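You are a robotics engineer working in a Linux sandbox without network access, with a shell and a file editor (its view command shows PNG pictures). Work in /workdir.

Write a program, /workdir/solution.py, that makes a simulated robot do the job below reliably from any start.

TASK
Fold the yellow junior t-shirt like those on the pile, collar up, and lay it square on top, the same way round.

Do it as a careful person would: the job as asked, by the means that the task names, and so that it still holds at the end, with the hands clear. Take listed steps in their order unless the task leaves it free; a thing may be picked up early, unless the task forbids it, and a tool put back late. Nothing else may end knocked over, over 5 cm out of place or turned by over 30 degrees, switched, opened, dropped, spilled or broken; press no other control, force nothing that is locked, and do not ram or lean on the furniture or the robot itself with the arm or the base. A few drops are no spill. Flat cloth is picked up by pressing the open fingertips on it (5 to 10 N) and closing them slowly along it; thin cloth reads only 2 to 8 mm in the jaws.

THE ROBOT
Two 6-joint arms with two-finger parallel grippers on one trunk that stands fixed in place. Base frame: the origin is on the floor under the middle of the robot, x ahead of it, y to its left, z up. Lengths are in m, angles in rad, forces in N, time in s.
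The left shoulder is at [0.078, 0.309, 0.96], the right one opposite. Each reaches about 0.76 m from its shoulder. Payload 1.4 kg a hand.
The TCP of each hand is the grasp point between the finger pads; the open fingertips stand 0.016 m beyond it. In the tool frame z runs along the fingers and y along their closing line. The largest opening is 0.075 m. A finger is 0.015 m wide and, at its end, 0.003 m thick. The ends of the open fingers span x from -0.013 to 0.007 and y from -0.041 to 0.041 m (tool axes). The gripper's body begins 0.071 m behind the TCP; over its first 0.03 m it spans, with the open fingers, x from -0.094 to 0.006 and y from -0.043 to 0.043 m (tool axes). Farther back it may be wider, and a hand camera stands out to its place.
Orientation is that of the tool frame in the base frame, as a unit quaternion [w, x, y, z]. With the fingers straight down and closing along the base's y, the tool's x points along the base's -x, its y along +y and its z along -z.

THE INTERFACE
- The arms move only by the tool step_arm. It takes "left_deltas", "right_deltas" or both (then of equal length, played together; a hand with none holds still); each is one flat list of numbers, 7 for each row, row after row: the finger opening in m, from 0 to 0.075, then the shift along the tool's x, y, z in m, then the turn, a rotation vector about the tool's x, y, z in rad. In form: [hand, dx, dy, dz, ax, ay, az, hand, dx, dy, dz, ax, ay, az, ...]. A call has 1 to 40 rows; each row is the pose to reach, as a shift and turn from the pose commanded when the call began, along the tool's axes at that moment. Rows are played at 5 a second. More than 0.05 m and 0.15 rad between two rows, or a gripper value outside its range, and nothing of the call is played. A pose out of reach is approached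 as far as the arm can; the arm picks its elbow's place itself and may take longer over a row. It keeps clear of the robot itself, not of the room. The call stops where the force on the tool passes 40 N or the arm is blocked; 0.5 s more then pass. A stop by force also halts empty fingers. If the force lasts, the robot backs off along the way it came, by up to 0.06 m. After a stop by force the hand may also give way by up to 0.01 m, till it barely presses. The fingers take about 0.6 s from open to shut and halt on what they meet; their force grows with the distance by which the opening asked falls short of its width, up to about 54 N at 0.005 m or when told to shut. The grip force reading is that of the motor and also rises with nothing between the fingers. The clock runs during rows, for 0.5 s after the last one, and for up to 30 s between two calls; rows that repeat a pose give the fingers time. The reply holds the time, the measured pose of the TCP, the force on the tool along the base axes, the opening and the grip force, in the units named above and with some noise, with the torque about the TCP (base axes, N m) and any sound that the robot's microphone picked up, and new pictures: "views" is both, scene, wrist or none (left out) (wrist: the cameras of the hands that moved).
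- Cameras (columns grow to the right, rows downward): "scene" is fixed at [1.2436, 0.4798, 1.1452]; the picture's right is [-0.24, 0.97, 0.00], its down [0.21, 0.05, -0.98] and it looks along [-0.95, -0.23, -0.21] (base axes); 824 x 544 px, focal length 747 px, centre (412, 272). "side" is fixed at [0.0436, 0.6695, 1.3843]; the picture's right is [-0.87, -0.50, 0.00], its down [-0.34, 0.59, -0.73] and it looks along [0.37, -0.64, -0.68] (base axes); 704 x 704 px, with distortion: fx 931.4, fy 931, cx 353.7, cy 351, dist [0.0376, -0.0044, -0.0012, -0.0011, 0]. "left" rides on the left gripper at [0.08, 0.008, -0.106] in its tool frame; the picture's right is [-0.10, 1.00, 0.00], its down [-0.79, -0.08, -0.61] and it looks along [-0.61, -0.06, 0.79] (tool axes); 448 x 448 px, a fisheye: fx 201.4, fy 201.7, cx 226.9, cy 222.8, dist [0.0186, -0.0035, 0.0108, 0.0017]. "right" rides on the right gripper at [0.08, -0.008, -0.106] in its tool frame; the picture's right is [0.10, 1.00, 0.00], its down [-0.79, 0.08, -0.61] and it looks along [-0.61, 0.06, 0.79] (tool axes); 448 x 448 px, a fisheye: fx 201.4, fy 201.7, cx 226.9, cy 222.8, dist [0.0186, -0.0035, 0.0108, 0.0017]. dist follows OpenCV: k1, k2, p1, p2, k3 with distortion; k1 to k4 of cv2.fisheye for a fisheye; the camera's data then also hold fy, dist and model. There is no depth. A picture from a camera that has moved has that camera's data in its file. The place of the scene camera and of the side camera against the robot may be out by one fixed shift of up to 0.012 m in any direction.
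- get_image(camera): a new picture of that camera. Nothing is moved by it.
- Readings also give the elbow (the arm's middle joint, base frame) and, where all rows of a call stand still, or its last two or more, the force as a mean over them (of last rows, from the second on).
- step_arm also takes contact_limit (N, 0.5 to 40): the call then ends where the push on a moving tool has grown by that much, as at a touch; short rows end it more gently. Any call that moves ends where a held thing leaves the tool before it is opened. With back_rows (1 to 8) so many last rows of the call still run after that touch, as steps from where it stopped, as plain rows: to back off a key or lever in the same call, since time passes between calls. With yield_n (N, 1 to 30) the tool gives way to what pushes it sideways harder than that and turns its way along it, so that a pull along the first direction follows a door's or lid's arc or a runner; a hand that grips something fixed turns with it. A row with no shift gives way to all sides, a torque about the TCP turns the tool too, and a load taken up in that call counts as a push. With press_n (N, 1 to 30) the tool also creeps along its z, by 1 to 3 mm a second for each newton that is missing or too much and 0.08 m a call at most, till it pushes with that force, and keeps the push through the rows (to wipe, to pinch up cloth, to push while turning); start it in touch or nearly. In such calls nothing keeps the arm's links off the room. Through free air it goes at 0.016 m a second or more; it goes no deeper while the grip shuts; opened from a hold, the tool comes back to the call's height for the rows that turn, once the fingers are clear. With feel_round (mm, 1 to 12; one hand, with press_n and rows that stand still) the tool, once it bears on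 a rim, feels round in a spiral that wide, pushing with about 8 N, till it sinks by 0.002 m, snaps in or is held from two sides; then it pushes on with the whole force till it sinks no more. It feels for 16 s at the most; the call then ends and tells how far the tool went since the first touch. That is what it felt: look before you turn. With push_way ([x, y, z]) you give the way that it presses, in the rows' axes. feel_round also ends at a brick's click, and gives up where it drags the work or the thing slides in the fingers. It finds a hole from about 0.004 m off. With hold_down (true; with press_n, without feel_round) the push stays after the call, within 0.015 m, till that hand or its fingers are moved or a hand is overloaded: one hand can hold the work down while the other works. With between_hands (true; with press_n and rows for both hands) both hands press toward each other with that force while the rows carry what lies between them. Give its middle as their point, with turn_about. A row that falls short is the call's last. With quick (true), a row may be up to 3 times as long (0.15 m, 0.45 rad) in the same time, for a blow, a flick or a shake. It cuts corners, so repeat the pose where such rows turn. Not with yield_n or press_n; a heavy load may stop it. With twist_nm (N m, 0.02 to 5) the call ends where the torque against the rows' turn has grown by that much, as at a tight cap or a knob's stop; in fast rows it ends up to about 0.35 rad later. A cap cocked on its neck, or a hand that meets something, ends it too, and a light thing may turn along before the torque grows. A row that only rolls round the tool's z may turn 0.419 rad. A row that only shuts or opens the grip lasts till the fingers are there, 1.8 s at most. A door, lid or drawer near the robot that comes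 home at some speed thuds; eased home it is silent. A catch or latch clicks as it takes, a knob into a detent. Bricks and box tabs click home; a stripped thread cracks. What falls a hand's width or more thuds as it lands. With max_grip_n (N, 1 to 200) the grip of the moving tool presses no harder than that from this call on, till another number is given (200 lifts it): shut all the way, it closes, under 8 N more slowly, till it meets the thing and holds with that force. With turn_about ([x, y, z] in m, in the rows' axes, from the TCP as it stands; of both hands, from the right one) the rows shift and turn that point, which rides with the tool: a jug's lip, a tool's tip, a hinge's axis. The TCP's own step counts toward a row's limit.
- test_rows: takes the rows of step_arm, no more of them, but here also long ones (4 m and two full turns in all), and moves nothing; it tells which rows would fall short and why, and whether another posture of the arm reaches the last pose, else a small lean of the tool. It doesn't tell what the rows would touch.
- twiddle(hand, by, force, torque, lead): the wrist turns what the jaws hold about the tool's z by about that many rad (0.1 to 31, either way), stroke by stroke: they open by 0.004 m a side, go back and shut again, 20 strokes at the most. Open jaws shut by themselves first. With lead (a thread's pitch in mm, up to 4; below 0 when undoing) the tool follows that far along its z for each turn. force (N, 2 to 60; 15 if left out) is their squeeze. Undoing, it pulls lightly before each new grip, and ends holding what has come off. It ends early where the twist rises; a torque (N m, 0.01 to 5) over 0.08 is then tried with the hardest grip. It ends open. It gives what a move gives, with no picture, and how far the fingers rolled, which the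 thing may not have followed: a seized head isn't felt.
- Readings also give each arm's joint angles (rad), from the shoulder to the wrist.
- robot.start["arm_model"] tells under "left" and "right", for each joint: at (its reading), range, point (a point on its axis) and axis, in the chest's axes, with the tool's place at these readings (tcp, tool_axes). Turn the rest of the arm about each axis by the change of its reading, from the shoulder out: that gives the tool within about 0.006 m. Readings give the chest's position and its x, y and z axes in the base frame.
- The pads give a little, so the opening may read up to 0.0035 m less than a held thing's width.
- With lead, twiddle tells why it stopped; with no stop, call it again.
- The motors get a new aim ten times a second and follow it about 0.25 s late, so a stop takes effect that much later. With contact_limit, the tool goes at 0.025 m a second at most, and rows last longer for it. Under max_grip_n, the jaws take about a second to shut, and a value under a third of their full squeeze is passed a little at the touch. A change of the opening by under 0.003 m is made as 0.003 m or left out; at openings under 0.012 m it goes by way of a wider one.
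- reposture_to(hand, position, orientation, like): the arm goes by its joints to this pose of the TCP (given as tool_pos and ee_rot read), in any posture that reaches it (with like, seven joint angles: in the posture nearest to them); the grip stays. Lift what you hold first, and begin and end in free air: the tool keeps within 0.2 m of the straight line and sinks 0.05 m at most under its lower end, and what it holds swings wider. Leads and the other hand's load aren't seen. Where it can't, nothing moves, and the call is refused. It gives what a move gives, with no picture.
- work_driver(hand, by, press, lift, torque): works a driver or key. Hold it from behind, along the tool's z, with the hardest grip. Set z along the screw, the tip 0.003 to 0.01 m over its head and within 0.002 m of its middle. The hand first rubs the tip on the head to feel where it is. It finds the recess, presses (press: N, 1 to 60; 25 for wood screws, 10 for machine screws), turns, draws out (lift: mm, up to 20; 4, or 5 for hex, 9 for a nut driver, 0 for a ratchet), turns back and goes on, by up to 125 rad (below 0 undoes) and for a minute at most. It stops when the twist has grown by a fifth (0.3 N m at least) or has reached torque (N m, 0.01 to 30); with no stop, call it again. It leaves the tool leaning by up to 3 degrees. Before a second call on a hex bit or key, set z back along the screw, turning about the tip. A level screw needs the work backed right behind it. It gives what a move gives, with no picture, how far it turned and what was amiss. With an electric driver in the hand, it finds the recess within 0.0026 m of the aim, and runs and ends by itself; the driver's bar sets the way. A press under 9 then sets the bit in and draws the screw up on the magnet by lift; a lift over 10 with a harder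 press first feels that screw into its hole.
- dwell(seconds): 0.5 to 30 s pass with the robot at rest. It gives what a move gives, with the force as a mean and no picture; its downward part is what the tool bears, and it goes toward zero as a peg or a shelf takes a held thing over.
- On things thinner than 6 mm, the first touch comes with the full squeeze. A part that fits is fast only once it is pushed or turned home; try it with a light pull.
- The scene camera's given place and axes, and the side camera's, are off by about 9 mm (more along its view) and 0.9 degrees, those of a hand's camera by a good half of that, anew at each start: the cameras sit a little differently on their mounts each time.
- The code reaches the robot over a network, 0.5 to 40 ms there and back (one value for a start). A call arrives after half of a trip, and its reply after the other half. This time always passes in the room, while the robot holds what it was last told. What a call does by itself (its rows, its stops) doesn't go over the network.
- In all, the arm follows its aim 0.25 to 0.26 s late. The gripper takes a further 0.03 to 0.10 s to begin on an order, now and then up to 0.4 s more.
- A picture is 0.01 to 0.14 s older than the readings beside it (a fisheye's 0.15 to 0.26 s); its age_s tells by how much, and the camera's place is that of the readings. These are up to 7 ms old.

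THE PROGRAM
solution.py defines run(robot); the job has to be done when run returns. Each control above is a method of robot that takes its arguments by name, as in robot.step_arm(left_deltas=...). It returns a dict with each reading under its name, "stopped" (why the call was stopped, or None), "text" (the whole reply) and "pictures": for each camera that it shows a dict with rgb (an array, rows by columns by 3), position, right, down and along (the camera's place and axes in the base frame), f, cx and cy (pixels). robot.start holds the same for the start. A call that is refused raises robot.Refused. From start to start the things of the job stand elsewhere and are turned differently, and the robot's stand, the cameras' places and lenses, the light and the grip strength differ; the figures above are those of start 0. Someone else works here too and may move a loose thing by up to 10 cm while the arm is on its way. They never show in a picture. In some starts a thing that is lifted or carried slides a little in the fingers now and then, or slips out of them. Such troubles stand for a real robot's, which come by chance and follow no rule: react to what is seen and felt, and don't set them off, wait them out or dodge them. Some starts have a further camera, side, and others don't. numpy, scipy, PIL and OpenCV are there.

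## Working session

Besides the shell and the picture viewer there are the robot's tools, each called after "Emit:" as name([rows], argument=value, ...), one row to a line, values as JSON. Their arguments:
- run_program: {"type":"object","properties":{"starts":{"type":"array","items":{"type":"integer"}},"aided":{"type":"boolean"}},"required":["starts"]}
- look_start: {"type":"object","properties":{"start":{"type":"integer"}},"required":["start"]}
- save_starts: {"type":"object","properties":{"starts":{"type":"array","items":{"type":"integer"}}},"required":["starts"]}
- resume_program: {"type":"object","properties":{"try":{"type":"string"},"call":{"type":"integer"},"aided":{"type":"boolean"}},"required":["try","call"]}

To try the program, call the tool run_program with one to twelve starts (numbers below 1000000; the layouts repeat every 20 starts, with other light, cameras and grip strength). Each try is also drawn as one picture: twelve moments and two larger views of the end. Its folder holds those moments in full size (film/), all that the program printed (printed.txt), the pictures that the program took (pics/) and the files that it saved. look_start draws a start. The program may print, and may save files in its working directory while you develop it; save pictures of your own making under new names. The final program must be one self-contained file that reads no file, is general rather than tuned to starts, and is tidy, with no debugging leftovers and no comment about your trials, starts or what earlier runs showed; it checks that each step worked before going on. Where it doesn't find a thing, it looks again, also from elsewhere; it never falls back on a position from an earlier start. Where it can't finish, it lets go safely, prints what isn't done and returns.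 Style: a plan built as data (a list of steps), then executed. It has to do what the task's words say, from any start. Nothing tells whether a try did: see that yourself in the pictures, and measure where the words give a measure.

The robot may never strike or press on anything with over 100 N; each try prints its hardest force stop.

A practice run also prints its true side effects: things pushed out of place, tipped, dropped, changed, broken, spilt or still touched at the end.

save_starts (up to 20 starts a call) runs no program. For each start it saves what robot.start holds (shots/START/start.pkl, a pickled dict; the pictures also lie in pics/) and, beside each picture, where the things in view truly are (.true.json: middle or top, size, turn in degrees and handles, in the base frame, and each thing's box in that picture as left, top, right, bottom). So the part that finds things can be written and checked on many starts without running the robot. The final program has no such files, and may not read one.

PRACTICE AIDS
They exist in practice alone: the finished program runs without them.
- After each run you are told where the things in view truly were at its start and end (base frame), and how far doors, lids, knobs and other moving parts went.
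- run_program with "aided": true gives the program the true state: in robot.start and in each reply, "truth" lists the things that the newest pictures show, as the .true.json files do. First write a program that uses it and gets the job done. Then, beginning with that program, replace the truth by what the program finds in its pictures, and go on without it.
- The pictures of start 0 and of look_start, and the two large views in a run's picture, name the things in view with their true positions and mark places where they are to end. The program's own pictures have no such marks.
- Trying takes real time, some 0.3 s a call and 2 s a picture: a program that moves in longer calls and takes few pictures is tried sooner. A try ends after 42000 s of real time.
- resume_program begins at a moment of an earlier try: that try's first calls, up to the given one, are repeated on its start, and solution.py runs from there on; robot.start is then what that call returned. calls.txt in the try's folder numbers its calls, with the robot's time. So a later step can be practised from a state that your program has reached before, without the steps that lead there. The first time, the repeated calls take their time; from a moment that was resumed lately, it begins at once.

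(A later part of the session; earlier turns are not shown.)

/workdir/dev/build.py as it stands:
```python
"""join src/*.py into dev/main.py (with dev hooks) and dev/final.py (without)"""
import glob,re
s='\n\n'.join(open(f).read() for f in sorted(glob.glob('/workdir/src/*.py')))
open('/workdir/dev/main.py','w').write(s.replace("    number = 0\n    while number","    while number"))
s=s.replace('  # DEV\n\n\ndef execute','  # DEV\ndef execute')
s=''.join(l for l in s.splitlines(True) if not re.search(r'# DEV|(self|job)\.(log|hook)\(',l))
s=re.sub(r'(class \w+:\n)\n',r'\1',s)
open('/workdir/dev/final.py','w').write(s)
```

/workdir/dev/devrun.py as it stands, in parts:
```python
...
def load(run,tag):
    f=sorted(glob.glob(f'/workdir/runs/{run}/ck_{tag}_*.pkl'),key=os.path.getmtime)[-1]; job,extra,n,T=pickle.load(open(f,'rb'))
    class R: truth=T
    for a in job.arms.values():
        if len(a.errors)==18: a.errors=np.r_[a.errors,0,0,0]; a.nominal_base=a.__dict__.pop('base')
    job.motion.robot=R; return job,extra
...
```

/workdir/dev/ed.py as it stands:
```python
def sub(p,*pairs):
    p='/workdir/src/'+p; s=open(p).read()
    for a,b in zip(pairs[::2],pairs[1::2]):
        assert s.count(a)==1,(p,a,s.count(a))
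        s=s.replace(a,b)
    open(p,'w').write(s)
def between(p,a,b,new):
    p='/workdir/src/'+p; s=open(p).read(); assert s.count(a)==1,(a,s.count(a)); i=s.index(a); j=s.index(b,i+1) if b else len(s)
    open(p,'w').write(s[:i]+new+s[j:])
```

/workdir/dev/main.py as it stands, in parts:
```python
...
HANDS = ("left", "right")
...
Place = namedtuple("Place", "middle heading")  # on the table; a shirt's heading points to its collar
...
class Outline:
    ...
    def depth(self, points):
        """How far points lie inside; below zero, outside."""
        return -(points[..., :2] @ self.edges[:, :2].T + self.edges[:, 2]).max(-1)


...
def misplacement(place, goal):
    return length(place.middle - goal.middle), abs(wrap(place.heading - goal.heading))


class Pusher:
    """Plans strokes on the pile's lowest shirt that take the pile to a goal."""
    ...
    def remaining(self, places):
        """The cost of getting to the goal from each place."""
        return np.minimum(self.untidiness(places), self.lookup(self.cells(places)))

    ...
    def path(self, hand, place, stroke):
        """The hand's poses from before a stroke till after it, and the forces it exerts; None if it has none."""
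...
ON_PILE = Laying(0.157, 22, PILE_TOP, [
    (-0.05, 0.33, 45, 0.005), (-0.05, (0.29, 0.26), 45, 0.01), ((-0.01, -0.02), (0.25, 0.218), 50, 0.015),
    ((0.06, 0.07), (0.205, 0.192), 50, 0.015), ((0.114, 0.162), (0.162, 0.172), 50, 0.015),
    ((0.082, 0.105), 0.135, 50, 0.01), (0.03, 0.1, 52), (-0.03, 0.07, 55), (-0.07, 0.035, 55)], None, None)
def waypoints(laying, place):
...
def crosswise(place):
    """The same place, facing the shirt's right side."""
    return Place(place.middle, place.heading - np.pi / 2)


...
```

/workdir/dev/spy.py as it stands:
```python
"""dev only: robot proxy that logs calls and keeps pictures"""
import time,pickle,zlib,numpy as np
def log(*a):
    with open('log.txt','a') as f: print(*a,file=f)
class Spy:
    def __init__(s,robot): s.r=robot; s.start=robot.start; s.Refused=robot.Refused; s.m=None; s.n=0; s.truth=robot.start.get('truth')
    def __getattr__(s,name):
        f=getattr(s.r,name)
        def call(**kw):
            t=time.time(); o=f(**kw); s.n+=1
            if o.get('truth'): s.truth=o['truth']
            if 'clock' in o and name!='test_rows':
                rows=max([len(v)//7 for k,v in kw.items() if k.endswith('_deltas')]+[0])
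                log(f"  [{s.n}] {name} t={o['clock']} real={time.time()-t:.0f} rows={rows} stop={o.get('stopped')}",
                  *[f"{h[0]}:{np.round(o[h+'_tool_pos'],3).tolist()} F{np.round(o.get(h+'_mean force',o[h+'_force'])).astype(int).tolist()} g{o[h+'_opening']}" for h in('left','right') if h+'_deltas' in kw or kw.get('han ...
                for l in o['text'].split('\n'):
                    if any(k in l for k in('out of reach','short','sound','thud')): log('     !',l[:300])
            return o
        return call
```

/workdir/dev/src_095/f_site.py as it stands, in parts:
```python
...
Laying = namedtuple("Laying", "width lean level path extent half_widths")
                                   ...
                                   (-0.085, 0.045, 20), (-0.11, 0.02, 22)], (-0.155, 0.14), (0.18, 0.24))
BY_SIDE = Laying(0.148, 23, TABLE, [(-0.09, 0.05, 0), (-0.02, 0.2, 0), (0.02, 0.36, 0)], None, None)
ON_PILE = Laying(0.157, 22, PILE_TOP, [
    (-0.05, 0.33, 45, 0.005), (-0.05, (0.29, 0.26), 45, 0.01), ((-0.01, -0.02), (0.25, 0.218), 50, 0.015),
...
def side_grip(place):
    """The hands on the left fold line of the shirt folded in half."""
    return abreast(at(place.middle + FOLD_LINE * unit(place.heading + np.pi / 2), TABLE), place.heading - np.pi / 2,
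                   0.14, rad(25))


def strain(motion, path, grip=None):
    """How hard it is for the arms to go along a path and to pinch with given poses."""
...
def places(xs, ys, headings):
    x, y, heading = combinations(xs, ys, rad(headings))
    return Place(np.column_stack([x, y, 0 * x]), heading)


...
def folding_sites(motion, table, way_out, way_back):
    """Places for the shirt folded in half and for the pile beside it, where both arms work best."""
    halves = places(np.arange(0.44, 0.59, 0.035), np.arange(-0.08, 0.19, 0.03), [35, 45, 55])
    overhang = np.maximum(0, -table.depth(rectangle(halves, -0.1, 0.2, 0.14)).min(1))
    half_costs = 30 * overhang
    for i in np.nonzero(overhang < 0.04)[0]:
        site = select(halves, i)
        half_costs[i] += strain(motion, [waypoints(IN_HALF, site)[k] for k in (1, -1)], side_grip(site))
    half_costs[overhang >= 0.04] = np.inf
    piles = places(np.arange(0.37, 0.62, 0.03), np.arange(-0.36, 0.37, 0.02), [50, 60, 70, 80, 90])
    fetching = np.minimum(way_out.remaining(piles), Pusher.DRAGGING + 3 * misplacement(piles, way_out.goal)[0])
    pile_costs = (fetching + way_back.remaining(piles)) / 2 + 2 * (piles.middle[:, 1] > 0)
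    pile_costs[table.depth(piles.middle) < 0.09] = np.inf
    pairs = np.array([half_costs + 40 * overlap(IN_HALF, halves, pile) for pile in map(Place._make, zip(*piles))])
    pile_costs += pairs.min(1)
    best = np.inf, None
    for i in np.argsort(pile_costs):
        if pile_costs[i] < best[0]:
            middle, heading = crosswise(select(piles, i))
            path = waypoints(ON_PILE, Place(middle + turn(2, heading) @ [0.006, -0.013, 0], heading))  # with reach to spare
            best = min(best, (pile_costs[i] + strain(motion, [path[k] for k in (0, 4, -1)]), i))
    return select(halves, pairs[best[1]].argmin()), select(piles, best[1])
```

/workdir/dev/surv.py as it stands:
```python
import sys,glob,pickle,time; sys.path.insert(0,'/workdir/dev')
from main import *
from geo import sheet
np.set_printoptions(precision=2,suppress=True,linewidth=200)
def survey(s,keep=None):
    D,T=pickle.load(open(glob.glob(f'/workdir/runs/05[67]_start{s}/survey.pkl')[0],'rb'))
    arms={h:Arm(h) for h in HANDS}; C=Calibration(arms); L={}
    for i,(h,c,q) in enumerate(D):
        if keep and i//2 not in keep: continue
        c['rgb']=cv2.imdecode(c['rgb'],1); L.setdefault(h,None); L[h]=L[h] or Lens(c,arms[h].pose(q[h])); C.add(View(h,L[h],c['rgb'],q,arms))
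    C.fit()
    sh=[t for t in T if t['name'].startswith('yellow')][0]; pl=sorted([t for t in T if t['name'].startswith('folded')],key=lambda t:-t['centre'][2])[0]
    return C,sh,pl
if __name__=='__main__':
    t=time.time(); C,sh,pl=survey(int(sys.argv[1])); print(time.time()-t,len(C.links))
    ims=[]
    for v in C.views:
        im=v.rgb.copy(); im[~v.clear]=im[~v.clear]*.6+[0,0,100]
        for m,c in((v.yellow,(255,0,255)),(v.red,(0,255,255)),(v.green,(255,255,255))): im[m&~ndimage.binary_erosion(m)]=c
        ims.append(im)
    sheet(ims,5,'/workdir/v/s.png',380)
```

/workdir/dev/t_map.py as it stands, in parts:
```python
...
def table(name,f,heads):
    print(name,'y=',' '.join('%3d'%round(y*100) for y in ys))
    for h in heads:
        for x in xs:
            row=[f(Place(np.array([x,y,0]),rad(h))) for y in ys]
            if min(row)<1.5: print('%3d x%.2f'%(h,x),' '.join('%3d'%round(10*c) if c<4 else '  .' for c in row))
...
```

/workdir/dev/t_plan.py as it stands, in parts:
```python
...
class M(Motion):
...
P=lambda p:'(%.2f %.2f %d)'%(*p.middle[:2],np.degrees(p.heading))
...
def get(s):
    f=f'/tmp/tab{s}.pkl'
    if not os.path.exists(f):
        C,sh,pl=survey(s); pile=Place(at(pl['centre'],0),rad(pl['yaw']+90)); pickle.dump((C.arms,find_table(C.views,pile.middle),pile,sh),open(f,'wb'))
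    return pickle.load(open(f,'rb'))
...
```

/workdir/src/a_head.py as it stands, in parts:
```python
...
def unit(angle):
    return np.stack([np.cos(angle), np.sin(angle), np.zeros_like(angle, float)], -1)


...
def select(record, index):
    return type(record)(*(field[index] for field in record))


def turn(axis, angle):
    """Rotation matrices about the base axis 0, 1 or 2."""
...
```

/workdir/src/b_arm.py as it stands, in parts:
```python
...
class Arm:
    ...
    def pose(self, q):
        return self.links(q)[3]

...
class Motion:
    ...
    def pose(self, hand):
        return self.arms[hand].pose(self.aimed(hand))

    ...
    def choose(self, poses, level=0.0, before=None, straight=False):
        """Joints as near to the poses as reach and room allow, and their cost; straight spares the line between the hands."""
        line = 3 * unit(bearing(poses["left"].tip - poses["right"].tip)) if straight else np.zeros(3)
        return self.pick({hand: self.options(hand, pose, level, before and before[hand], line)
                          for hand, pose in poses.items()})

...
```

```bash
cd /workdir/dev; cat t_plan.py; cat t_map.py; cat > t_b.py <<'E'
from devrun import *
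run=sys.argv[1]; lean=eval(sys.argv[2])
job,_=load(run,'hem'); m=job.motion
print('pile',P(job.pile),'site',P(job.pile_site))
wb=job.way_back; wo=Pusher(job.arms,job.table,job.pile,Pusher.BARE,outward=True)
for hd in (70,80,90,100):
  print('heading',hd,'(fetch/back/farcost)')
  for x in np.arange(.64,.48,-.03):
    s='x=%.2f '%x
    for y in np.arange(-.10,-.29,-.03):
        p=Place(np.array([[x,y,0]]),rad([hd])); f=min(wo.remaining(p)[0],Pusher.DRAGGING+3*misplacement(p,wo.goal)[0][0]); b=wb.remaining(p)[0]
        mid,h=crosswise(select(p,0)); path=waypoints(ON_PILE._replace(lean=lean),Place(mid+turn(2,h)@[.006,-.013,0],h))
        c=[m.choose(path[k],straight=True)[1] for k in (0,4,-1)]
        s+=' | %.2f: %.1f %.1f %4.1f%s'%(y,f,b,min(sum(c),9.9),' ' if job.table.depth(p.middle)[0]>.09 else 'X')
    print(s)
E
for r in 095_start104 095_start106 095_start118; do python3 t_b.py $r "(32,22)"; done
```

```text
from surv import *
class M(Motion):
    def __init__(s,arms): s.arms=arms; s.aim={h:arms[h].parked for h in HANDS}
P=lambda p:'(%.2f %.2f %d)'%(*p.middle[:2],np.degrees(p.heading))
import os
def get(s):
    f=f'/tmp/tab{s}.pkl'
    if not os.path.exists(f):
        C,sh,pl=survey(s); pile=Place(at(pl['centre'],0),rad(pl['yaw']+90)); pickle.dump((C.arms,find_table(C.views,pile.middle),pile,sh),open(f,'wb'))
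    return pickle.load(open(f,'rb'))
def sim(pu,p):
    L=[]
    for k in range(14):
        r=pu.next_stroke(p)
        if r is None: break
        st,h,(po,f)=r; z=po.frame[2][:,2]; L.append('%s%d:%d/%d'%(h[0],st.face,st.distance*1e3,np.degrees(np.arctan2(z@unit(bearing(f[2])),-z[2])))); p=pushed(p,st)
    d,an=misplacement(p,pu.goal); return f'{" ".join(L)} left {d:.3f} {np.degrees(an):.0f}',p
if __name__=='__main__':
  for s in map(int,sys.argv[1:]):
    arms,T,pile,sh=get(s); m=M(arms)
    t=time.time(); pu=Pusher(arms,T,pile,Pusher.LADEN); po=Pusher(arms,T,pile,Pusher.BARE,outward=True); t0=time.time()-t; t=time.time(); A,B=folding_sites(m,T,po,pu); c=[float(q.remaining(Place(B.middle[None],B.heading[None]))[0]) for q in(po,pu)]; t=time.time()-t
    S1=spreading_site(m,T,[pile],BY_SLEEVES,-.02,.02); S2=spreading_site(m,T,[pile,B],BY_HEM,.08,.19)
    print(f'{s} pile {P(pile)} S1 {P(S1)} S2 {P(S2)} A {P(A)} B {P(B)} cost {c[0]:.2f} {c[1]:.2f} {t0:.0f}+{t:.0f}s')
    pb=Pusher(arms,T,B,Pusher.BARE); c=pb.remaining(select(pile,None))[0]; o,p=sim(pb,pile._replace(middle=(g:=pb.drag_goal(pile)))); o='%.2f %s '%(c,g)+o; print('    out',o,'| back',sim(pu,p)[0],flush=True)
from t_plan import *
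arms,T,pile,sh=get(0); m=M(arms)
xs=np.arange(.62,.75,.02); ys=np.arange(.16,-.21,-.02)
def table(name,f,heads):
    print(name,'y=',' '.join('%3d'%round(y*100) for y in ys))
    for h in heads:
        for x in xs:
            row=[f(Place(np.array([x,y,0]),rad(h))) for y in ys]
            if min(row)<1.5: print('%3d x%.2f'%(h,x),' '.join('%3d'%round(10*c) if c<4 else '  .' for c in row))
table('B     ',lambda s:strain(m,[waypoints(ON_PILE,crosswise(s))[k] for k in (0,4,-1)]),[20,35,50,65,80,95])
pile (0.688 -0.084 50) site (0.610 -0.180 90)
heading 70 (fetch/back/farcost)
x=0.64  | -0.10: 2.1 0.5  9.3  | -0.13: 2.2 0.5  9.9  | -0.16: 2.3 0.7  9.9  | -0.19: 2.3 1.2  9.9  | -0.22: 2.4 5.4  9.9  | -0.25: 2.5 8.0  9.9X | -0.28: 2.6 8.0  9.9X
x=0.61  | -0.10: 2.2 0.6  0.7  | -0.13: 2.3 0.7  5.0  | -0.16: 2.3 0.9  9.8  | -0.19: 2.4 3.1  9.9  | -0.22: 2.5 7.7  9.9X | -0.25: 2.5 8.0  9.9X | -0.28: 2.6 8.0  9.9X
x=0.58  | -0.10: 2.3 0.7  0.2  | -0.13: 2.4 0.8  0.4  | -0.16: 2.4 3.1  1.6  | -0.19: 2.5 7.8  6.9X | -0.22: 2.5 8.0  9.9X | -0.25: 2.6 8.0  9.9X | -0.28: 2.7 8.0  9.9X
x=0.55  | -0.10: 2.4 0.8  0.1  | -0.13: 2.4 2.8  0.1  | -0.16: 2.5 7.7  0.2X | -0.19: 2.5 8.0  0.5X | -0.22: 2.6 8.0  4.8X | -0.25: 2.6 8.0  9.9X | -0.28: 2.7 8.0  9.9X
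x=0.52  | -0.10: 2.5 3.1  0.0  | -0.13: 2.5 7.8  0.1X | -0.16: 2.6 8.0  0.1X | -0.19: 2.6 8.0  0.1X | -0.22: 2.6 8.0  0.3X | -0.25: 2.7 8.0  3.5X | -0.28: 2.8 8.0  9.9X
x=0.49  | -0.10: 2.6 7.7  0.0X | -0.13: 2.6 8.0  0.0X | -0.16: 2.6 8.0  0.0X | -0.19: 2.7 8.0  0.1X | -0.22: 2.7 8.0  0.2X | -0.25: 2.8 8.0  0.4X | -0.28: 2.8 8.0  3.1X
heading 80 (fetch/back/farcost)
x=0.64  | -0.10: 1.9 0.5  3.0  | -0.13: 2.1 0.6  7.2  | -0.16: 2.3 0.7  9.9  | -0.19: 2.3 1.0  9.9  | -0.22: 2.4 4.4  9.9  | -0.25: 2.5 7.9  9.9X | -0.28: 2.6 8.0  9.9X
x=0.61  | -0.10: 2.2 0.6  0.2  | -0.13: 2.3 0.6  0.4  | -0.16: 2.3 0.8  3.5  | -0.19: 2.4 2.9  8.7  | -0.22: 2.5 7.7  9.9X | -0.25: 2.5 8.0  9.9X | -0.28: 2.6 8.0  9.9X
x=0.58  | -0.10: 2.3 0.6  0.1  | -0.13: 2.4 0.8  0.1  | -0.16: 2.4 3.1  0.3  | -0.19: 2.5 7.8  0.9X | -0.22: 2.5 8.0  6.4X | -0.25: 2.6 8.0  9.9X | -0.28: 2.7 8.0  9.9X
x=0.55  | -0.10: 2.4 0.8  0.0  | -0.13: 2.4 2.8  0.1  | -0.16: 2.5 7.7  0.1X | -0.19: 2.5 8.0  0.2X | -0.22: 2.6 8.0  0.6X | -0.25: 2.6 8.0  5.0X | -0.28: 2.7 8.0  9.9X
x=0.52  | -0.10: 2.5 3.1  0.0  | -0.13: 2.5 7.7  0.0X | -0.16: 2.6 8.0  0.0X | -0.19: 2.6 8.0  0.1X | -0.22: 2.6 8.0  0.3X | -0.25: 2.7 8.0  0.5X | -0.28: 2.8 8.0  4.4X
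x=0.49  | -0.10: 2.6 7.7  0.0X | -0.13: 2.6 8.0  0.0X | -0.16: 2.6 8.0  0.0X | -0.19: 2.7 8.0  0.0X | -0.22: 2.7 8.0  0.1X | -0.25: 2.8 8.0  0.2X | -0.28: 2.8 8.0  0.5X
heading 90 (fetch/back/farcost)
x=0.64  | -0.10: 1.7 0.6  0.5  | -0.13: 1.8 0.6  1.4  | -0.16: 2.0 0.7  6.2  | -0.19: 2.3 0.9  9.9  | -0.22: 2.4 4.3  9.9  | -0.25: 2.5 7.9  9.9X | -0.28: 2.6 8.0  9.9X
x=0.61  | -0.10: 2.2 0.6  0.1  | -0.13: 2.3 0.6  0.3  | -0.16: 2.3 0.7  0.5  | -0.19: 2.4 2.9  3.1  | -0.22: 2.5 7.7  8.7X | -0.25: 2.5 8.0  9.9X | -0.28: 2.6 8.0  9.9X
x=0.58  | -0.10: 2.3 0.6  0.0  | -0.13: 2.4 0.8  0.1  | -0.16: 2.4 3.1  0.2  | -0.19: 2.5 7.8  0.4X | -0.22: 2.5 8.0  1.1X | -0.25: 2.6 8.0  7.0X | -0.28: 2.7 8.0  9.9X
x=0.55  | -0.10: 2.4 0.7  0.0  | -0.13: 2.4 2.8  0.0  | -0.16: 2.5 7.7  0.1X | -0.19: 2.5 8.0  0.1X | -0.22: 2.6 8.0  0.3X | -0.25: 2.6 8.0  1.0X | -0.28: 2.7 8.0  6.2X
x=0.52  | -0.10: 2.5 3.1  0.0  | -0.13: 2.5 7.7  0.0X | -0.16: 2.6 8.0  0.0X | -0.19: 2.6 8.0  0.1X | -0.22: 2.6 8.0  0.1X | -0.25: 2.7 8.0  0.4X | -0.28: 2.8 8.0  1.0X
x=0.49  | -0.10: 2.6 7.7  0.0X | -0.13: 2.6 8.0  0.0X | -0.16: 2.6 8.0  0.0X | -0.19: 2.7 8.0  0.0X | -0.22: 2.7 8.0  0.0X | -0.25: 2.8 8.0  0.1X | -0.28: 2.8 8.0  0.4X
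heading 100 (fetch/back/farcost)
x=0.64  | -0.10: 1.8 0.7  0.4  | -0.13: 1.8 0.7  0.7  | -0.16: 2.0 0.7  1.6  | -0.19: 2.1 1.3  6.2  | -0.22: 2.4 4.9  9.9  | -0.25: 2.5 7.9  9.9X | -0.28: 2.6 8.0  9.9X
x=0.61  | -0.10: 2.2 0.6  0.2  | -0.13: 2.3 0.6  0.2  | -0.16: 2.3 0.8  0.5  | -0.19: 2.4 2.9  0.9  | -0.22: 2.5 7.7  3.8X | -0.25: 2.5 8.0  9.9X | -0.28: 2.6 8.0  9.9X
x=0.58  | -0.10: 2.3 0.6  0.0  | -0.13: 2.4 0.8  0.1  | -0.16: 2.4 3.1  0.1  | -0.19: 2.5 7.8  0.3X | -0.22: 2.5 8.0  0.8X | -0.25: 2.6 8.0  2.8X | -0.28: 2.7 8.0  9.0X
x=0.55  | -0.10: 2.4 0.7  0.0  | -0.13: 2.4 2.8  0.0  | -0.16: 2.5 7.7  0.0X | -0.19: 2.5 8.0  0.1X | -0.22: 2.6 8.0  0.3X | -0.25: 2.6 8.0  0.8X | -0.28: 2.7 8.0  2.6X
x=0.52  | -0.10: 2.5 3.1  0.0  | -0.13: 2.5 7.7  0.0X | -0.16: 2.6 8.0  0.0X | -0.19: 2.6 8.0  0.0X | -0.22: 2.6 8.0  0.1X | -0.25: 2.7 8.0  0.3X | -0.28: 2.8 8.0  1.2X
x=0.49  | -0.10: 2.6 7.7  0.0X | -0.13: 2.6 8.0  0.0X | -0.16: 2.6 8.0  0.0X | -0.19: 2.7 8.0  0.0X | -0.22: 2.7 8.0  0.1X | -0.25: 2.8 8.0  0.3X | -0.28: 2.8 8.0  0.8X
pile (0.692 0.013 31) site (0.610 -0.180 90)
heading 70 (fetch/back/farcost)
x=0.64  | -0.10: 2.4 1.1  8.0  | -0.13: 2.5 1.4  9.9  | -0.16: 2.5 1.8  9.9  | -0.19: 2.6 3.1  9.9  | -0.22: 2.7 7.3  9.9  | -0.25: 2.8 8.0  9.9X | -0.28: 2.9 8.0  9.9X
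x=0.61  | -0.10: 2.4 0.7  0.5  | -0.13: 2.5 0.8  3.7  | -0.16: 2.6 1.2  8.5  | -0.19: 2.7 3.8  9.9  | -0.22: 2.7 7.6  9.9X | -0.25: 2.8 8.0  9.9X | -0.28: 2.9 8.0  9.9X
x=0.58  | -0.10: 2.5 0.8  0.2  | -0.13: 2.5 1.0  0.3  | -0.16: 2.6 3.9  0.6  | -0.19: 2.7 6.8  5.6X | -0.22: 2.8 8.0  9.9X | -0.25: 2.9 8.0  9.9X | -0.28: 2.9 8.0  9.9X
x=0.55  | -0.10: 2.5 0.9  0.1  | -0.13: 2.6 3.0  0.1X | -0.16: 2.7 7.8  0.2X | -0.19: 2.7 8.0  0.4X | -0.22: 2.8 8.0  3.5X | -0.25: 2.9 8.0  9.5X | -0.28: 3.0 8.0  9.9X
x=0.52  | -0.10: 2.6 3.8  0.0X | -0.13: 2.7 7.8  0.0X | -0.16: 2.7 8.0  0.1X | -0.19: 2.8 8.0  0.1X | -0.22: 2.9 8.0  0.3X | -0.25: 2.9 8.0  2.2X | -0.28: 3.0 8.0  8.7X
x=0.49  | -0.10: 2.7 7.8  0.0X | -0.13: 2.7 8.0  0.0X | -0.16: 2.8 8.0  0.0X | -0.19: 2.9 8.0  0.1X | -0.22: 2.9 8.0  0.1X | -0.25: 3.0 8.0  0.3X | -0.28: 3.1 8.0  1.8X
heading 80 (fetch/back/farcost)
x=0.64  | -0.10: 2.4 1.0  1.7  | -0.13: 2.5 1.2  6.0  | -0.16: 2.5 1.4  9.9  | -0.19: 2.6 2.1  9.9  | -0.22: 2.7 6.6  9.9  | -0.25: 2.8 8.0  9.9X | -0.28: 2.9 8.0  9.9X
x=0.61  | -0.10: 2.4 0.7  0.2  | -0.13: 2.5 0.7  0.4  | -0.16: 2.6 1.0  2.3  | -0.19: 2.7 2.5  7.4  | -0.22: 2.7 7.2  9.9X | -0.25: 2.8 8.0  9.9X | -0.28: 2.9 8.0  9.9X
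x=0.58  | -0.10: 2.5 0.8  0.1  | -0.13: 2.5 1.0  0.1  | -0.16: 2.6 3.8  0.3  | -0.19: 2.7 6.3  0.5X | -0.22: 2.8 8.0  5.1X | -0.25: 2.9 8.0  9.9X | -0.28: 2.9 8.0  9.9X
x=0.55  | -0.10: 2.5 0.9  0.0  | -0.13: 2.6 3.0  0.0X | -0.16: 2.7 7.8  0.1X | -0.19: 2.7 8.0  0.2X | -0.22: 2.8 8.0  0.4X | -0.25: 2.9 8.0  3.7X | -0.28: 3.0 8.0  9.9X
x=0.52  | -0.10: 2.6 3.8  0.0X | -0.13: 2.7 7.8  0.0X | -0.16: 2.7 8.0  0.0X | -0.19: 2.8 8.0  0.0X | -0.22: 2.9 8.0  0.1X | -0.25: 2.9 8.0  0.4X | -0.28: 3.0 8.0  3.1X
x=0.49  | -0.10: 2.7 7.8  0.0X | -0.13: 2.7 8.0  0.0X | -0.16: 2.8 8.0  0.0X | -0.19: 2.9 8.0  0.0X | -0.22: 2.9 8.0  0.1X | -0.25: 3.0 8.0  0.2X | -0.28: 3.1 8.0  0.4X
heading 90 (fetch/back/farcost)
x=0.64  | -0.10: 2.4 0.9  0.5  | -0.13: 2.5 1.0  0.9  | -0.16: 2.5 1.1  5.0  | -0.19: 2.6 1.8  9.9  | -0.22: 2.7 6.3  9.9  | -0.25: 2.8 8.0  9.9X | -0.28: 2.9 8.0  9.9X
x=0.61  | -0.10: 2.4 0.7  0.2  | -0.13: 2.5 0.7  0.3  | -0.16: 2.6 0.9  0.5  | -0.19: 2.7 2.0  1.8  | -0.22: 2.7 6.9  7.5X | -0.25: 2.8 8.0  9.9X | -0.28: 2.9 8.0  9.9X
x=0.58  | -0.10: 2.5 0.8  0.0  | -0.13: 2.5 0.9  0.1  | -0.16: 2.6 3.7  0.1  | -0.19: 2.7 5.9  0.3X | -0.22: 2.8 7.9  0.8X | -0.25: 2.9 8.0  5.8X | -0.28: 2.9 8.0  9.9X
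x=0.55  | -0.10: 2.5 0.9  0.0  | -0.13: 2.6 3.0  0.0X | -0.16: 2.7 7.8  0.1X | -0.19: 2.7 8.0  0.1X | -0.22: 2.8 8.0  0.3X | -0.25: 2.9 8.0  0.7X | -0.28: 3.0 8.0  5.0X
x=0.52  | -0.10: 2.6 3.8  0.0X | -0.13: 2.7 7.8  0.0X | -0.16: 2.7 8.0  0.0X | -0.19: 2.8 8.0  0.0X | -0.22: 2.9 8.0  0.1X | -0.25: 2.9 8.0  0.3X | -0.28: 3.0 8.0  0.8X
x=0.49  | -0.10: 2.7 7.8  0.0X | -0.13: 2.7 8.0  0.0X | -0.16: 2.8 8.0  0.0X | -0.19: 2.9 8.0  0.0X | -0.22: 2.9 8.0  0.0X | -0.25: 3.0 8.0  0.1X | -0.28: 3.1 8.0  0.3X
heading 100 (fetch/back/farcost)
x=0.64  | -0.10: 2.4 1.0  0.6  | -0.13: 2.5 1.1  0.7  | -0.16: 2.5 1.4  1.2  | -0.19: 2.6 3.3  5.0  | -0.22: 2.7 6.5  9.9  | -0.25: 2.8 8.0  9.9X | -0.28: 2.9 8.0  9.9X
x=0.61  | -0.10: 2.4 0.7  0.2  | -0.13: 2.5 0.8  0.2  | -0.16: 2.6 0.9  0.4  | -0.19: 2.7 1.8  0.7  | -0.22: 2.7 6.7  2.8X | -0.25: 2.8 8.0  8.6X | -0.28: 2.9 8.0  9.9X
x=0.58  | -0.10: 2.5 0.8  0.0  | -0.13: 2.5 0.9  0.1  | -0.16: 2.6 3.7  0.1  | -0.19: 2.7 5.8  0.3X | -0.22: 2.8 7.9  0.7X | -0.25: 2.9 8.0  2.0X | -0.28: 2.9 8.0  7.7X
x=0.55  | -0.10: 2.5 0.9  0.0  | -0.13: 2.6 2.9  0.0X | -0.16: 2.7 7.8  0.0X | -0.19: 2.7 8.0  0.1X | -0.22: 2.8 8.0  0.2X | -0.25: 2.9 8.0  0.7X | -0.28: 3.0 8.0  2.3X
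x=0.52  | -0.10: 2.6 3.8  0.0X | -0.13: 2.7 7.8  0.0X | -0.16: 2.7 8.0  0.0X | -0.19: 2.8 8.0  0.0X | -0.22: 2.9 8.0  0.1X | -0.25: 2.9 8.0  0.4X | -0.28: 3.0 8.0  1.0X
x=0.49  | -0.10: 2.7 7.8  0.0X | -0.13: 2.7 8.0  0.0X | -0.16: 2.8 8.0  0.0X | -0.19: 2.9 8.0  0.0X | -0.22: 2.9 8.0  0.1X | -0.25: 3.0 8.0  0.3X | -0.28: 3.1 8.0  0.8X
pile (0.634 -0.126 71) site (0.610 -0.180 90)
heading 70 (fetch/back/farcost)
x=0.64  | -0.10: 0.2 0.5  8.7  | -0.13: 0.0 0.0  9.9  | -0.16: 0.4 0.7  9.9  | -0.19: 0.7 1.3  9.9  | -0.22: 0.9 1.9  9.9  | -0.25: 2.0 3.1  9.9  | -0.28: 2.5 7.0  9.9 
x=0.61  | -0.10: 0.5 0.5  0.5  | -0.13: 0.2 0.3  4.6  | -0.16: 0.7 0.3  9.5  | -0.19: 0.9 0.4  9.9  | -0.22: 1.4 0.9  9.9  | -0.25: 2.4 3.7  9.9  | -0.28: 2.5 7.5  9.9X
x=0.58  | -0.10: 1.0 0.4  0.2  | -0.13: 1.0 0.4  0.3  | -0.16: 1.1 0.5  1.3  | -0.19: 1.4 0.6  6.8  | -0.22: 2.3 1.8  9.9  | -0.25: 2.4 6.7  9.9X | -0.28: 2.5 8.0  9.9X
x=0.55  | -0.10: 1.2 0.5  0.1  | -0.13: 1.3 0.5  0.1  | -0.16: 1.3 0.6  0.2  | -0.19: 1.9 1.3  0.5  | -0.22: 2.4 6.2  4.8X | -0.25: 2.4 8.0  9.9X | -0.28: 2.5 8.0  9.9X
x=0.52  | -0.10: 1.4 0.5  0.0  | -0.13: 1.5 0.7  0.0  | -0.16: 1.8 1.1  0.1X | -0.19: 2.4 6.0  0.1X | -0.22: 2.4 7.9  0.4X | -0.25: 2.5 8.0  3.7X | -0.28: 2.6 8.0  9.9X
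x=0.49  | -0.10: 1.6 0.7  0.0  | -0.13: 2.4 3.4  0.0X | -0.16: 2.4 7.7  0.0X | -0.19: 2.5 8.0  0.1X | -0.22: 2.5 8.0  0.2X | -0.25: 2.6 8.0  0.4X | -0.28: 2.6 8.0  3.5X
heading 80 (fetch/back/farcost)
x=0.64  | -0.10: 0.2 0.9  2.3  | -0.13: 0.1 0.2  6.8  | -0.16: 0.4 0.8  9.9  | -0.19: 0.6 1.1  9.9  | -0.22: 0.7 1.4  9.9  | -0.25: 1.3 2.4  9.9  | -0.28: 2.5 6.6  9.9 
x=0.61  | -0.10: 0.5 0.5  0.2  | -0.13: 0.3 0.3  0.4  | -0.16: 0.4 0.4  3.3  | -0.19: 0.7 0.4  8.6  | -0.22: 1.0 0.6  9.9  | -0.25: 2.4 2.2  9.9  | -0.28: 2.5 7.3  9.9X
x=0.58  | -0.10: 1.0 0.4  0.1  | -0.13: 1.0 0.4  0.2  | -0.16: 0.9 0.5  0.3  | -0.19: 0.9 0.6  0.8  | -0.22: 1.7 1.2  6.4  | -0.25: 2.4 6.1  9.9X | -0.28: 2.5 8.0  9.9X
x=0.55  | -0.10: 1.3 0.5  0.0  | -0.13: 1.3 0.5  0.0  | -0.16: 1.3 0.6  0.1  | -0.19: 1.7 1.2  0.2  | -0.22: 2.4 6.0  0.6X | -0.25: 2.4 8.0  5.1X | -0.28: 2.5 8.0  9.9X
x=0.52  | -0.10: 1.4 0.5  0.0  | -0.13: 1.5 0.6  0.0  | -0.16: 1.8 1.1  0.0X | -0.19: 2.4 6.0  0.1X | -0.22: 2.4 7.9  0.3X | -0.25: 2.5 8.0  0.5X | -0.28: 2.6 8.0  4.7X
x=0.49  | -0.10: 1.7 0.7  0.0  | -0.13: 2.4 3.4  0.0X | -0.16: 2.4 7.7  0.0X | -0.19: 2.5 8.0  0.0X | -0.22: 2.5 8.0  0.1X | -0.25: 2.6 8.0  0.2X | -0.28: 2.6 8.0  0.6X
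heading 90 (fetch/back/farcost)
x=0.64  | -0.10: 0.3 1.3  0.5  | -0.13: 0.3 1.0  1.0  | -0.16: 0.3 0.8  5.9  | -0.19: 0.4 0.9  9.9  | -0.22: 0.6 1.2  9.9  | -0.25: 0.8 2.5  9.9  | -0.28: 1.5 6.9  9.9 
x=0.61  | -0.10: 0.5 0.6  0.1  | -0.13: 0.5 0.4  0.3  | -0.16: 0.4 0.4  0.5  | -0.19: 0.5 0.4  2.9  | -0.22: 0.6 0.6  8.7  | -0.25: 1.4 1.9  9.9  | -0.28: 2.5 7.2  9.9X
x=0.58  | -0.10: 0.9 0.5  0.0  | -0.13: 1.0 0.4  0.1  | -0.16: 0.9 0.5  0.2  | -0.19: 0.9 0.6  0.4  | -0.22: 1.2 1.0  1.2  | -0.25: 2.4 6.0  7.2X | -0.28: 2.5 8.0  9.9X
x=0.55  | -0.10: 1.3 0.5  0.0  | -0.13: 1.3 0.5  0.0  | -0.16: 1.3 0.6  0.1  | -0.19: 1.7 1.1  0.1  | -0.22: 2.4 6.0  0.3X | -0.25: 2.4 8.0  1.0X | -0.28: 2.5 8.0  6.5X
x=0.52  | -0.10: 1.5 0.5  0.0  | -0.13: 1.5 0.6  0.0  | -0.16: 1.8 1.1  0.0X | -0.19: 2.4 6.0  0.1X | -0.22: 2.4 7.9  0.1X | -0.25: 2.5 8.0  0.4X | -0.28: 2.6 8.0  1.2X
x=0.49  | -0.10: 1.7 0.7  0.0  | -0.13: 2.4 3.4  0.0X | -0.16: 2.4 7.7  0.0X | -0.19: 2.5 8.0  0.0X | -0.22: 2.5 8.0  0.0X | -0.25: 2.6 8.0  0.1X | -0.28: 2.6 8.0  0.4X
heading 100 (fetch/back/farcost)
x=0.64  | -0.10: 0.4 1.6  0.4  | -0.13: 0.4 1.4  0.7  | -0.16: 0.3 1.0  1.5  | -0.19: 0.4 1.1  6.0  | -0.22: 0.5 2.1  9.9  | -0.25: 0.6 4.6  9.9  | -0.28: 0.9 7.3  9.9 
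x=0.61  | -0.10: 0.5 0.7  0.2  | -0.13: 0.5 0.6  0.2  | -0.16: 0.5 0.5  0.5  | -0.19: 0.4 0.5  0.9  | -0.22: 0.5 0.6  3.8  | -0.25: 1.1 2.4  9.9  | -0.28: 2.5 7.2  9.9X
x=0.58  | -0.10: 0.9 0.6  0.0  | -0.13: 0.9 0.4  0.0  | -0.16: 0.9 0.5  0.1  | -0.19: 1.0 0.6  0.3  | -0.22: 1.3 1.1  0.7  | -0.25: 2.4 6.1  3.0X | -0.28: 2.5 8.0  9.2X
x=0.55  | -0.10: 1.3 0.5  0.0  | -0.13: 1.3 0.5  0.0  | -0.16: 1.4 0.6  0.0  | -0.19: 1.8 1.1  0.1  | -0.22: 2.4 6.0  0.4X | -0.25: 2.4 8.0  0.9X | -0.28: 2.5 8.0  2.9X
x=0.52  | -0.10: 1.5 0.6  0.0  | -0.13: 1.5 0.6  0.0  | -0.16: 1.9 1.1  0.0X | -0.19: 2.4 6.0  0.0X | -0.22: 2.4 7.9  0.1X | -0.25: 2.5 8.0  0.4X | -0.28: 2.6 8.0  1.3X
x=0.49  | -0.10: 1.7 0.7  0.0  | -0.13: 2.4 3.4  0.0X | -0.16: 2.4 7.7  0.0X | -0.19: 2.5 8.0  0.0X | -0.22: 2.5 8.0  0.1X | -0.25: 2.6 8.0  0.4X | -0.28: 2.6 8.0  1.0X
```

```bash
cd /workdir/dev; cat > /tmp/e2.py <<'E'
from ed import *
sub('f_site.py','''halves = places(np.arange(0.44, 0.59, 0.035), np.arange(-0.08, 0.19, 0.03), [35, 45, 55])''','''halves = places(np.arange(0.405, 0.59, 0.035), np.arange(-0.08, 0.26, 0.03), [35, 45, 55])''',
'''[50, 60, 70, 80, 90])''','''[50, 60, 70, 80, 90, 100])''',
'''            best = min(best, (pile_costs[i] + strain(motion, [path[k] for k in (0, 4, -1)]), i))''',
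'''            best = min(best, (pile_costs[i] + sum(motion.choose(path[k], straight=True)[1] for k in (0, 4, -1)), i))''',
'ON_PILE = Laying(0.157, 22,','ON_PILE = Laying(0.157, (30, 22),','0.14, rad(25))','0.14, rad([32, 25]))','BY_SIDE = Laying(0.148, 23,','BY_SIDE = Laying(0.148, (30, 23),')
E
PYTHONPATH=. python3 /tmp/e2.py; python3 build.py; time python3 t_plan.py 4 6 18 0 10 14 13 3 16 2>&1 | cut -c1-250
```

```text
4 pile (0.69 -0.09 50) S1 (0.34 0.20 -14) S2 (0.28 0.32 -14) A (0.41 0.16 55) B (0.61 -0.16 100) cost 2.52 0.73 3+2s
    out 7.33 [ 0.59 -0.09  0.  ] l3:39/35 l2:51/14 left 0.006 0 | back r0:84/13 l3:73/35 left 0.012 2
6 pile (0.69 0.01 31) S1 (0.34 0.32 0) S2 (0.28 0.32 -14) A (0.41 0.16 55) B (0.61 -0.16 100) cost 2.74 0.88 4+2s
    out 7.35 [ 0.57 -0.03  0.  ] r3:62/7 l2:95/13 left 0.010 0 | back r0:95/13 r0:95/20 r0:28/34 left 0.012 2
18 pile (0.64 -0.13 71) S1 (0.34 0.24 0) S2 (0.28 0.24 0) A (0.44 0.13 55) B (0.58 -0.20 100) cost 1.12 0.62 3+2s
    out 1.25 [ 0.64 -0.13  0.  ] l2:73/14 r0:95/14 r0:51/14 l2:95/14 l2:39/13 left 0.008 0 | back r3:28/34 r0:62/13 left 0.009 1
0 pile (0.54 0.17 55) S1 (0.34 0.32 0) S2 (0.31 -0.20 29) A (0.55 0.01 45) B (0.40 0.30 100) cost 1.12 1.16 4+2s
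    out 1.07 [0.54 0.17 0.  ] l2:95/7 r0:95/13 r0:95/13 r0:62/7 left 0.001 0 | back l2:95/13 l2:51/13 l3:73/28 left 0.011 5
10 pile (0.43 -0.31 -2) S1 (0.34 0.16 -14) S2 (0.28 0.12 0) A (0.48 0.04 55) B (0.43 -0.28 70) cost 0.64 0.88 5+3s
    out 0.65 [ 0.43 -0.31  0.  ] l3:51/27 r1:39/7 r0:39/8 left 0.007 1 | back r2:51/13 r3:51/14 r1:73/14 left 0.003 1
14 pile (0.29 -0.42 13) S1 (0.34 0.16 -14) S2 (0.28 0.12 0) A (0.51 0.04 55) B (0.40 -0.28 80) cost 1.97 0.72 4+2s
    out 3.61 [ 0.29 -0.42  0.  ] r3:62/8 r3:28/8 r1:95/7 r1:95/7 r1:84/7 r1:73/7 l3:95/35 l2:51/14 r0:18/8 left 0.003 4 | back r2:84/13 r2:95/13 left 0.013 1
13 pile (0.50 -0.15 -14) S1 (0.37 0.20 0) S2 (0.28 0.28 -14) A (0.48 0.07 55) B (0.43 -0.28 80) cost 0.87 0.86 4+2s
    out 0.85 [ 0.5  -0.15  0.  ] l3:84/14 r1:62/13 l2:95/13 left 0.019 1 | back r0:95/13 l3:39/34 r1:73/14 left 0.011 0
3 pile (0.51 -0.53 -12) S1 (0.37 0.04 0) S2 (0.28 0.12 0) A (0.51 0.04 45) B (0.43 -0.28 70) cost 1.18 1.04 3+2s
    out 1.18 [ 0.51 -0.53  0.  ] r1:95/14 r1:95/13 r1:95/14 l2:28/13 left 0.006 4 | back r3:84/21 r3:84/13 r3:95/14 left 0.006 4
16 pile (0.48 -0.34 -4) S1 (0.34 0.12 -14) S2 (0.28 0.12 0) A (0.51 0.04 55) B (0.40 -0.28 80) cost 0.65 0.86 5+3s
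    out 0.64 [ 0.48 -0.34  0.  ] r1:73/7 r1:51/7 l2:51/7 left 0.003 0 | back r0:62/14 l3:51/35 r3:84/13 left 0.004 0
real	1m24.306s
user	1m24.202s
sys	0m0.284s
```

```bash
cd /workdir/dev; sed -i 's/line = 3 \* unit/line = 1.5 * unit/' ../src/b_arm.py; python3 build.py; cat > t_lay2.py <<'E'
from t_plan import *
np.set_printoptions(precision=3,suppress=True,linewidth=200)
arms,T,pile,sh=get(10); m=M(arms)
for a in sys.argv[1:]:
    x,y,hd=eval(a); B=Place(np.array([x,y,0]),rad(hd)); u=unit(B.heading); goal=Place(B.middle-.006*u,B.heading); print(a)
    before=None; Rm=turn(2,B.heading-np.pi/2); S={h:'' for h in HANDS}
    for w in waypoints(ON_PILE,crosswise(goal)):
        q,c=m.choose(w,before=before,straight=True); before=q
        for h in HANDS:
            tip,fr=m.arms[h].pose(q[h]); z=fr[:,2]@Rm; l=fr@(u@w[h].frame)@Rm
            S[h]+=' | %3.0f %3.0f %3.0f'%(np.degrees(np.arctan2(z[0],-z[2])),*np.degrees(l[[0,2]]))
    for h in HANDS: print('  ',h[0],S[h])
E
python3 t_lay2.py .61,-.16,100 .58,-.2,100 .43,-.28,70 .40,-.28,80 .43,-.28,80 .38,-.30,88 .46,-.28,70 .40,.30,100 .43,.34,90
```

```text
.61,-.16,100
   l  |  53   0  -6 |  49   0  -3 |  50   0   0 |  54   0  -3 |  59   0  -5 |  50  -0   0 |  48   0   3 |  47   0   6 |  51   0   3
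   r  |  45   0   0 |  37   0   0 |  38   0   0 |  50   0  -0 |  66   0  -0 |  50   0  -0 |  40   0   1 |  39   0   1 |  39   0   1
.58,-.2,100
   l  |  57   0  -2 |  49   0  -3 |  50  -0   0 |  54   0  -3 |  59   0  -5 |  50   0  -0 |  48   0   3 |  48   0   6 |  51   0   3
   r  |  45   0  -0 |  37   0   1 |  38   0   1 |  46   0   0 |  58   0  -1 |  46   0   0 |  41   0   1 |  40   0   2 |  44   0   2
.43,-.28,70
   l  |  49   0  -2 |  45   0   0 |  46   0   2 |  50   0  -0 |  59   0  -4 |  50   0  -0 |  43   0   4 |  40   0   0 |  40   0   1
   r  |  45   0  -0 |  41  -0  -1 |  42  -0  -2 |  46  -0  -1 |  50   0   0 |  46  -0  -1 |  44  -0  -1 |  47  -0  -2 |  38  -1  -4
.40,-.28,80
   l  |  45  -0  -0 |  41   0   3 |  42   0   6 |  46   0   3 |  50  -0  -0 |  46   0   3 |  44   0   6 |  43   0   1 |  43   0   1
   r  |  45   0   0 |  37  -0  -0 |  42  -0  -0 |  46  -0  -0 |  50   0  -0 |  46  -0  -0 |  44  -0  -0 |  47  -0  -0 |  31  -0  -0
.43,-.28,80
   l  |  49   0  -3 |  45  -0   0 |  46   0   3 |  50   0  -0 |  54   0  -2 |  50   0   0 |  48   0   3 |  47   0   6 |  51   0   3
   r  |  45   0   0 |  37  -0  -0 |  42  -0  -1 |  46  -0  -0 |  50   0  -0 |  46  -0  -0 |  44  -0  -0 |  43  -0  -0 |  43  -0  -0
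.38,-.30,88
   l  |  54  -0   0 |  45   0   0 |  46   0   3 |  46   0   3 |  50  -0  -0 |  46   0   3 |  48   0   3 |  51   0   3 |  31  -1  -3
   r  |  41  10   1 |  34   8  -1 |  43   5   6 |  46   0   1 |  50   0  -0 |  46   0   1 |  45   4   5 |  44   9   3 |  29  14   5
.46,-.28,70
   l  |  49   0  -2 |  45   0   0 |  46   0   2 |  54   0  -2 |  63   0  -5 |  54   0  -2 |  48   0   2 |  46   0   4 |  46   0   5
   r  |  45   0  -0 |  41  -0  -1 |  42  -0  -2 |  46  -0  -1 |  50   0   0 |  46  -0  -1 |  44  -0  -2 |  43  -0  -3 |  43  -0  -3
.40,.30,100
   l  |  45  -7  -6 |  38  -6   3 |  42  -4  -4 |  42  -0  -1 |  42  -0  -1 |  42  -0  -1 |  44  -0  -0 |  47  -3  -3 |  32  -4   3
   r  |  60  -0   4 |  49  -0   3 |  50   0   0 |  61   0  -1 |  84  -4  19 |  65  -0   2 |  52   0   0 |  51  -0  -3 |  52  -0  -3
.43,.34,90
   l  |  35 -19   2 |  28 -18   2 |  30 -16   1 |  38 -11  -3 |  43  -7  -8 |  43  -8  -9 |  40 -11  -4 |  43 -18  -9 |  37 -22  -4
   r  |  81  -2   8 |  73  -2   9 |  69  -1   9 |  81  -3  17 |  97  -4  48 |  82  -4  23 |  64  -0   2 |  55   0  -0 |  55  -0   0
```

```bash
cd /workdir; grep -n -B14 -A8 "SETBACK" runs/095_start110/log.txt | cut -c1-250; grep -l "blocked" runs/0[789]*/log.txt
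```

```text
68-  [48] step_arm t=143.6 real=1 rows=1 stop=None l:[0.365, -0.204, 0.782] F[-1, 2, 0] g0.0019
69-    sink 0.0087
70-  [49] step_arm t=144.3 real=1 rows=1 stop=None l:[0.365, -0.204, 0.777] F[-1, 2, 2] g0.0019
71-    sink 0.0049
72-  [50] step_arm t=145.1 real=0 rows=1 stop=None l:[0.365, -0.204, 0.777] F[-3, 4, 5] g0.0019
73-    sink 0.0005
74-    level 0.0010
75-  [51] step_arm t=146.0 real=1 rows=2 stop=None l:[0.364, -0.205, 0.779] F[3, -4, -2] g0.0019
76-  [52] step_arm t=147.3 real=1 rows=4 stop=None l:[0.358, -0.232, 0.782] F[-6, 8, 2] g0.0019
77-  [53] step_arm t=148.4 real=2 rows=3 stop=None l:[0.342, -0.257, 0.785] F[-3, 4, 0] g0.0019
78-  [54] step_arm t=149.3 real=2 rows=2 stop=None l:[0.334, -0.278, 0.785] F[-5, 10, 2] g0.0019
79-  [55] step_arm t=150.5 real=3 rows=3 stop=None l:[0.325, -0.305, 0.787] F[1, 0, 0] g0.0019
80-  [56] step_arm t=151.8 real=3 rows=3 stop=None l:[0.323, -0.327, 0.789] F[-5, 11, 2] g0.0019
81-  [57] step_arm t=153.6 real=2 rows=4 stop=stopped in row 4 (left hand): the arm was blocked (hand on something outside); the commanded pose is now the measured one l:[0.314, -0.308, 0.783] F[0, 1, 0] g0.0019
82:>> SETBACK Setback('a move ended early (stopped in row 4 (left hand): the arm was blocked (hand on something outside); the commanded pose is now the measured one)')
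83-  [59] step_arm t=155.5 real=1 rows=7 stop=None l:[0.312, -0.3, 0.923] F[1, 0, -3] g0.0019 r:[0.355, -0.426, 0.993] F[-1, 0, -2] g0.0163
84->> fetch_pile
85-  [60] step_arm t=159.5 real=3 rows=17 stop=None l:[0.551, 0.202, 1.082] F[4, -1, 2] g0.0152 r:[0.358, -0.044, 1.023] F[1, 1, 0] g0.0163
86-  [61] step_arm t=162.8 real=3 rows=13 stop=None l:[0.366, 0.146, 1.095] F[3, 0, 2] g0.0152 r:[0.436, -0.04, 1.063] F[-3, -4, -3] g0.0163
87-  [62] step_arm t=176.9 real=9 rows=27 stop=None l:[0.383, 0.426, 0.988] F[-3, -2, -1] g0.0152 r:[0.437, -0.388, 0.938] F[0, 0, 1] g0.0163
88-  [63] step_arm t=178.9 real=1 rows=7 stop=None l:[0.383, 0.426, 0.988] F[-3, -2, -1] g0.0152 r:[0.552, -0.44, 0.904] F[-9, 6, -2] g0.0015
89-  [64] step_arm t=180.9 real=1 rows=7 stop=None r:[0.554, -0.443, 0.804] F[-5, 4, 1] g0.0015
90-  [65] step_arm t=182.0 real=1 rows=3 stop=None r:[0.552, -0.442, 0.766] F[-6, 4, 2] g0.0015
runs/085_start44/log.txt
runs/090_start26/log.txt
runs/090_start6/log.txt
runs/093_start6/log.txt
runs/095_start110/log.txt
```

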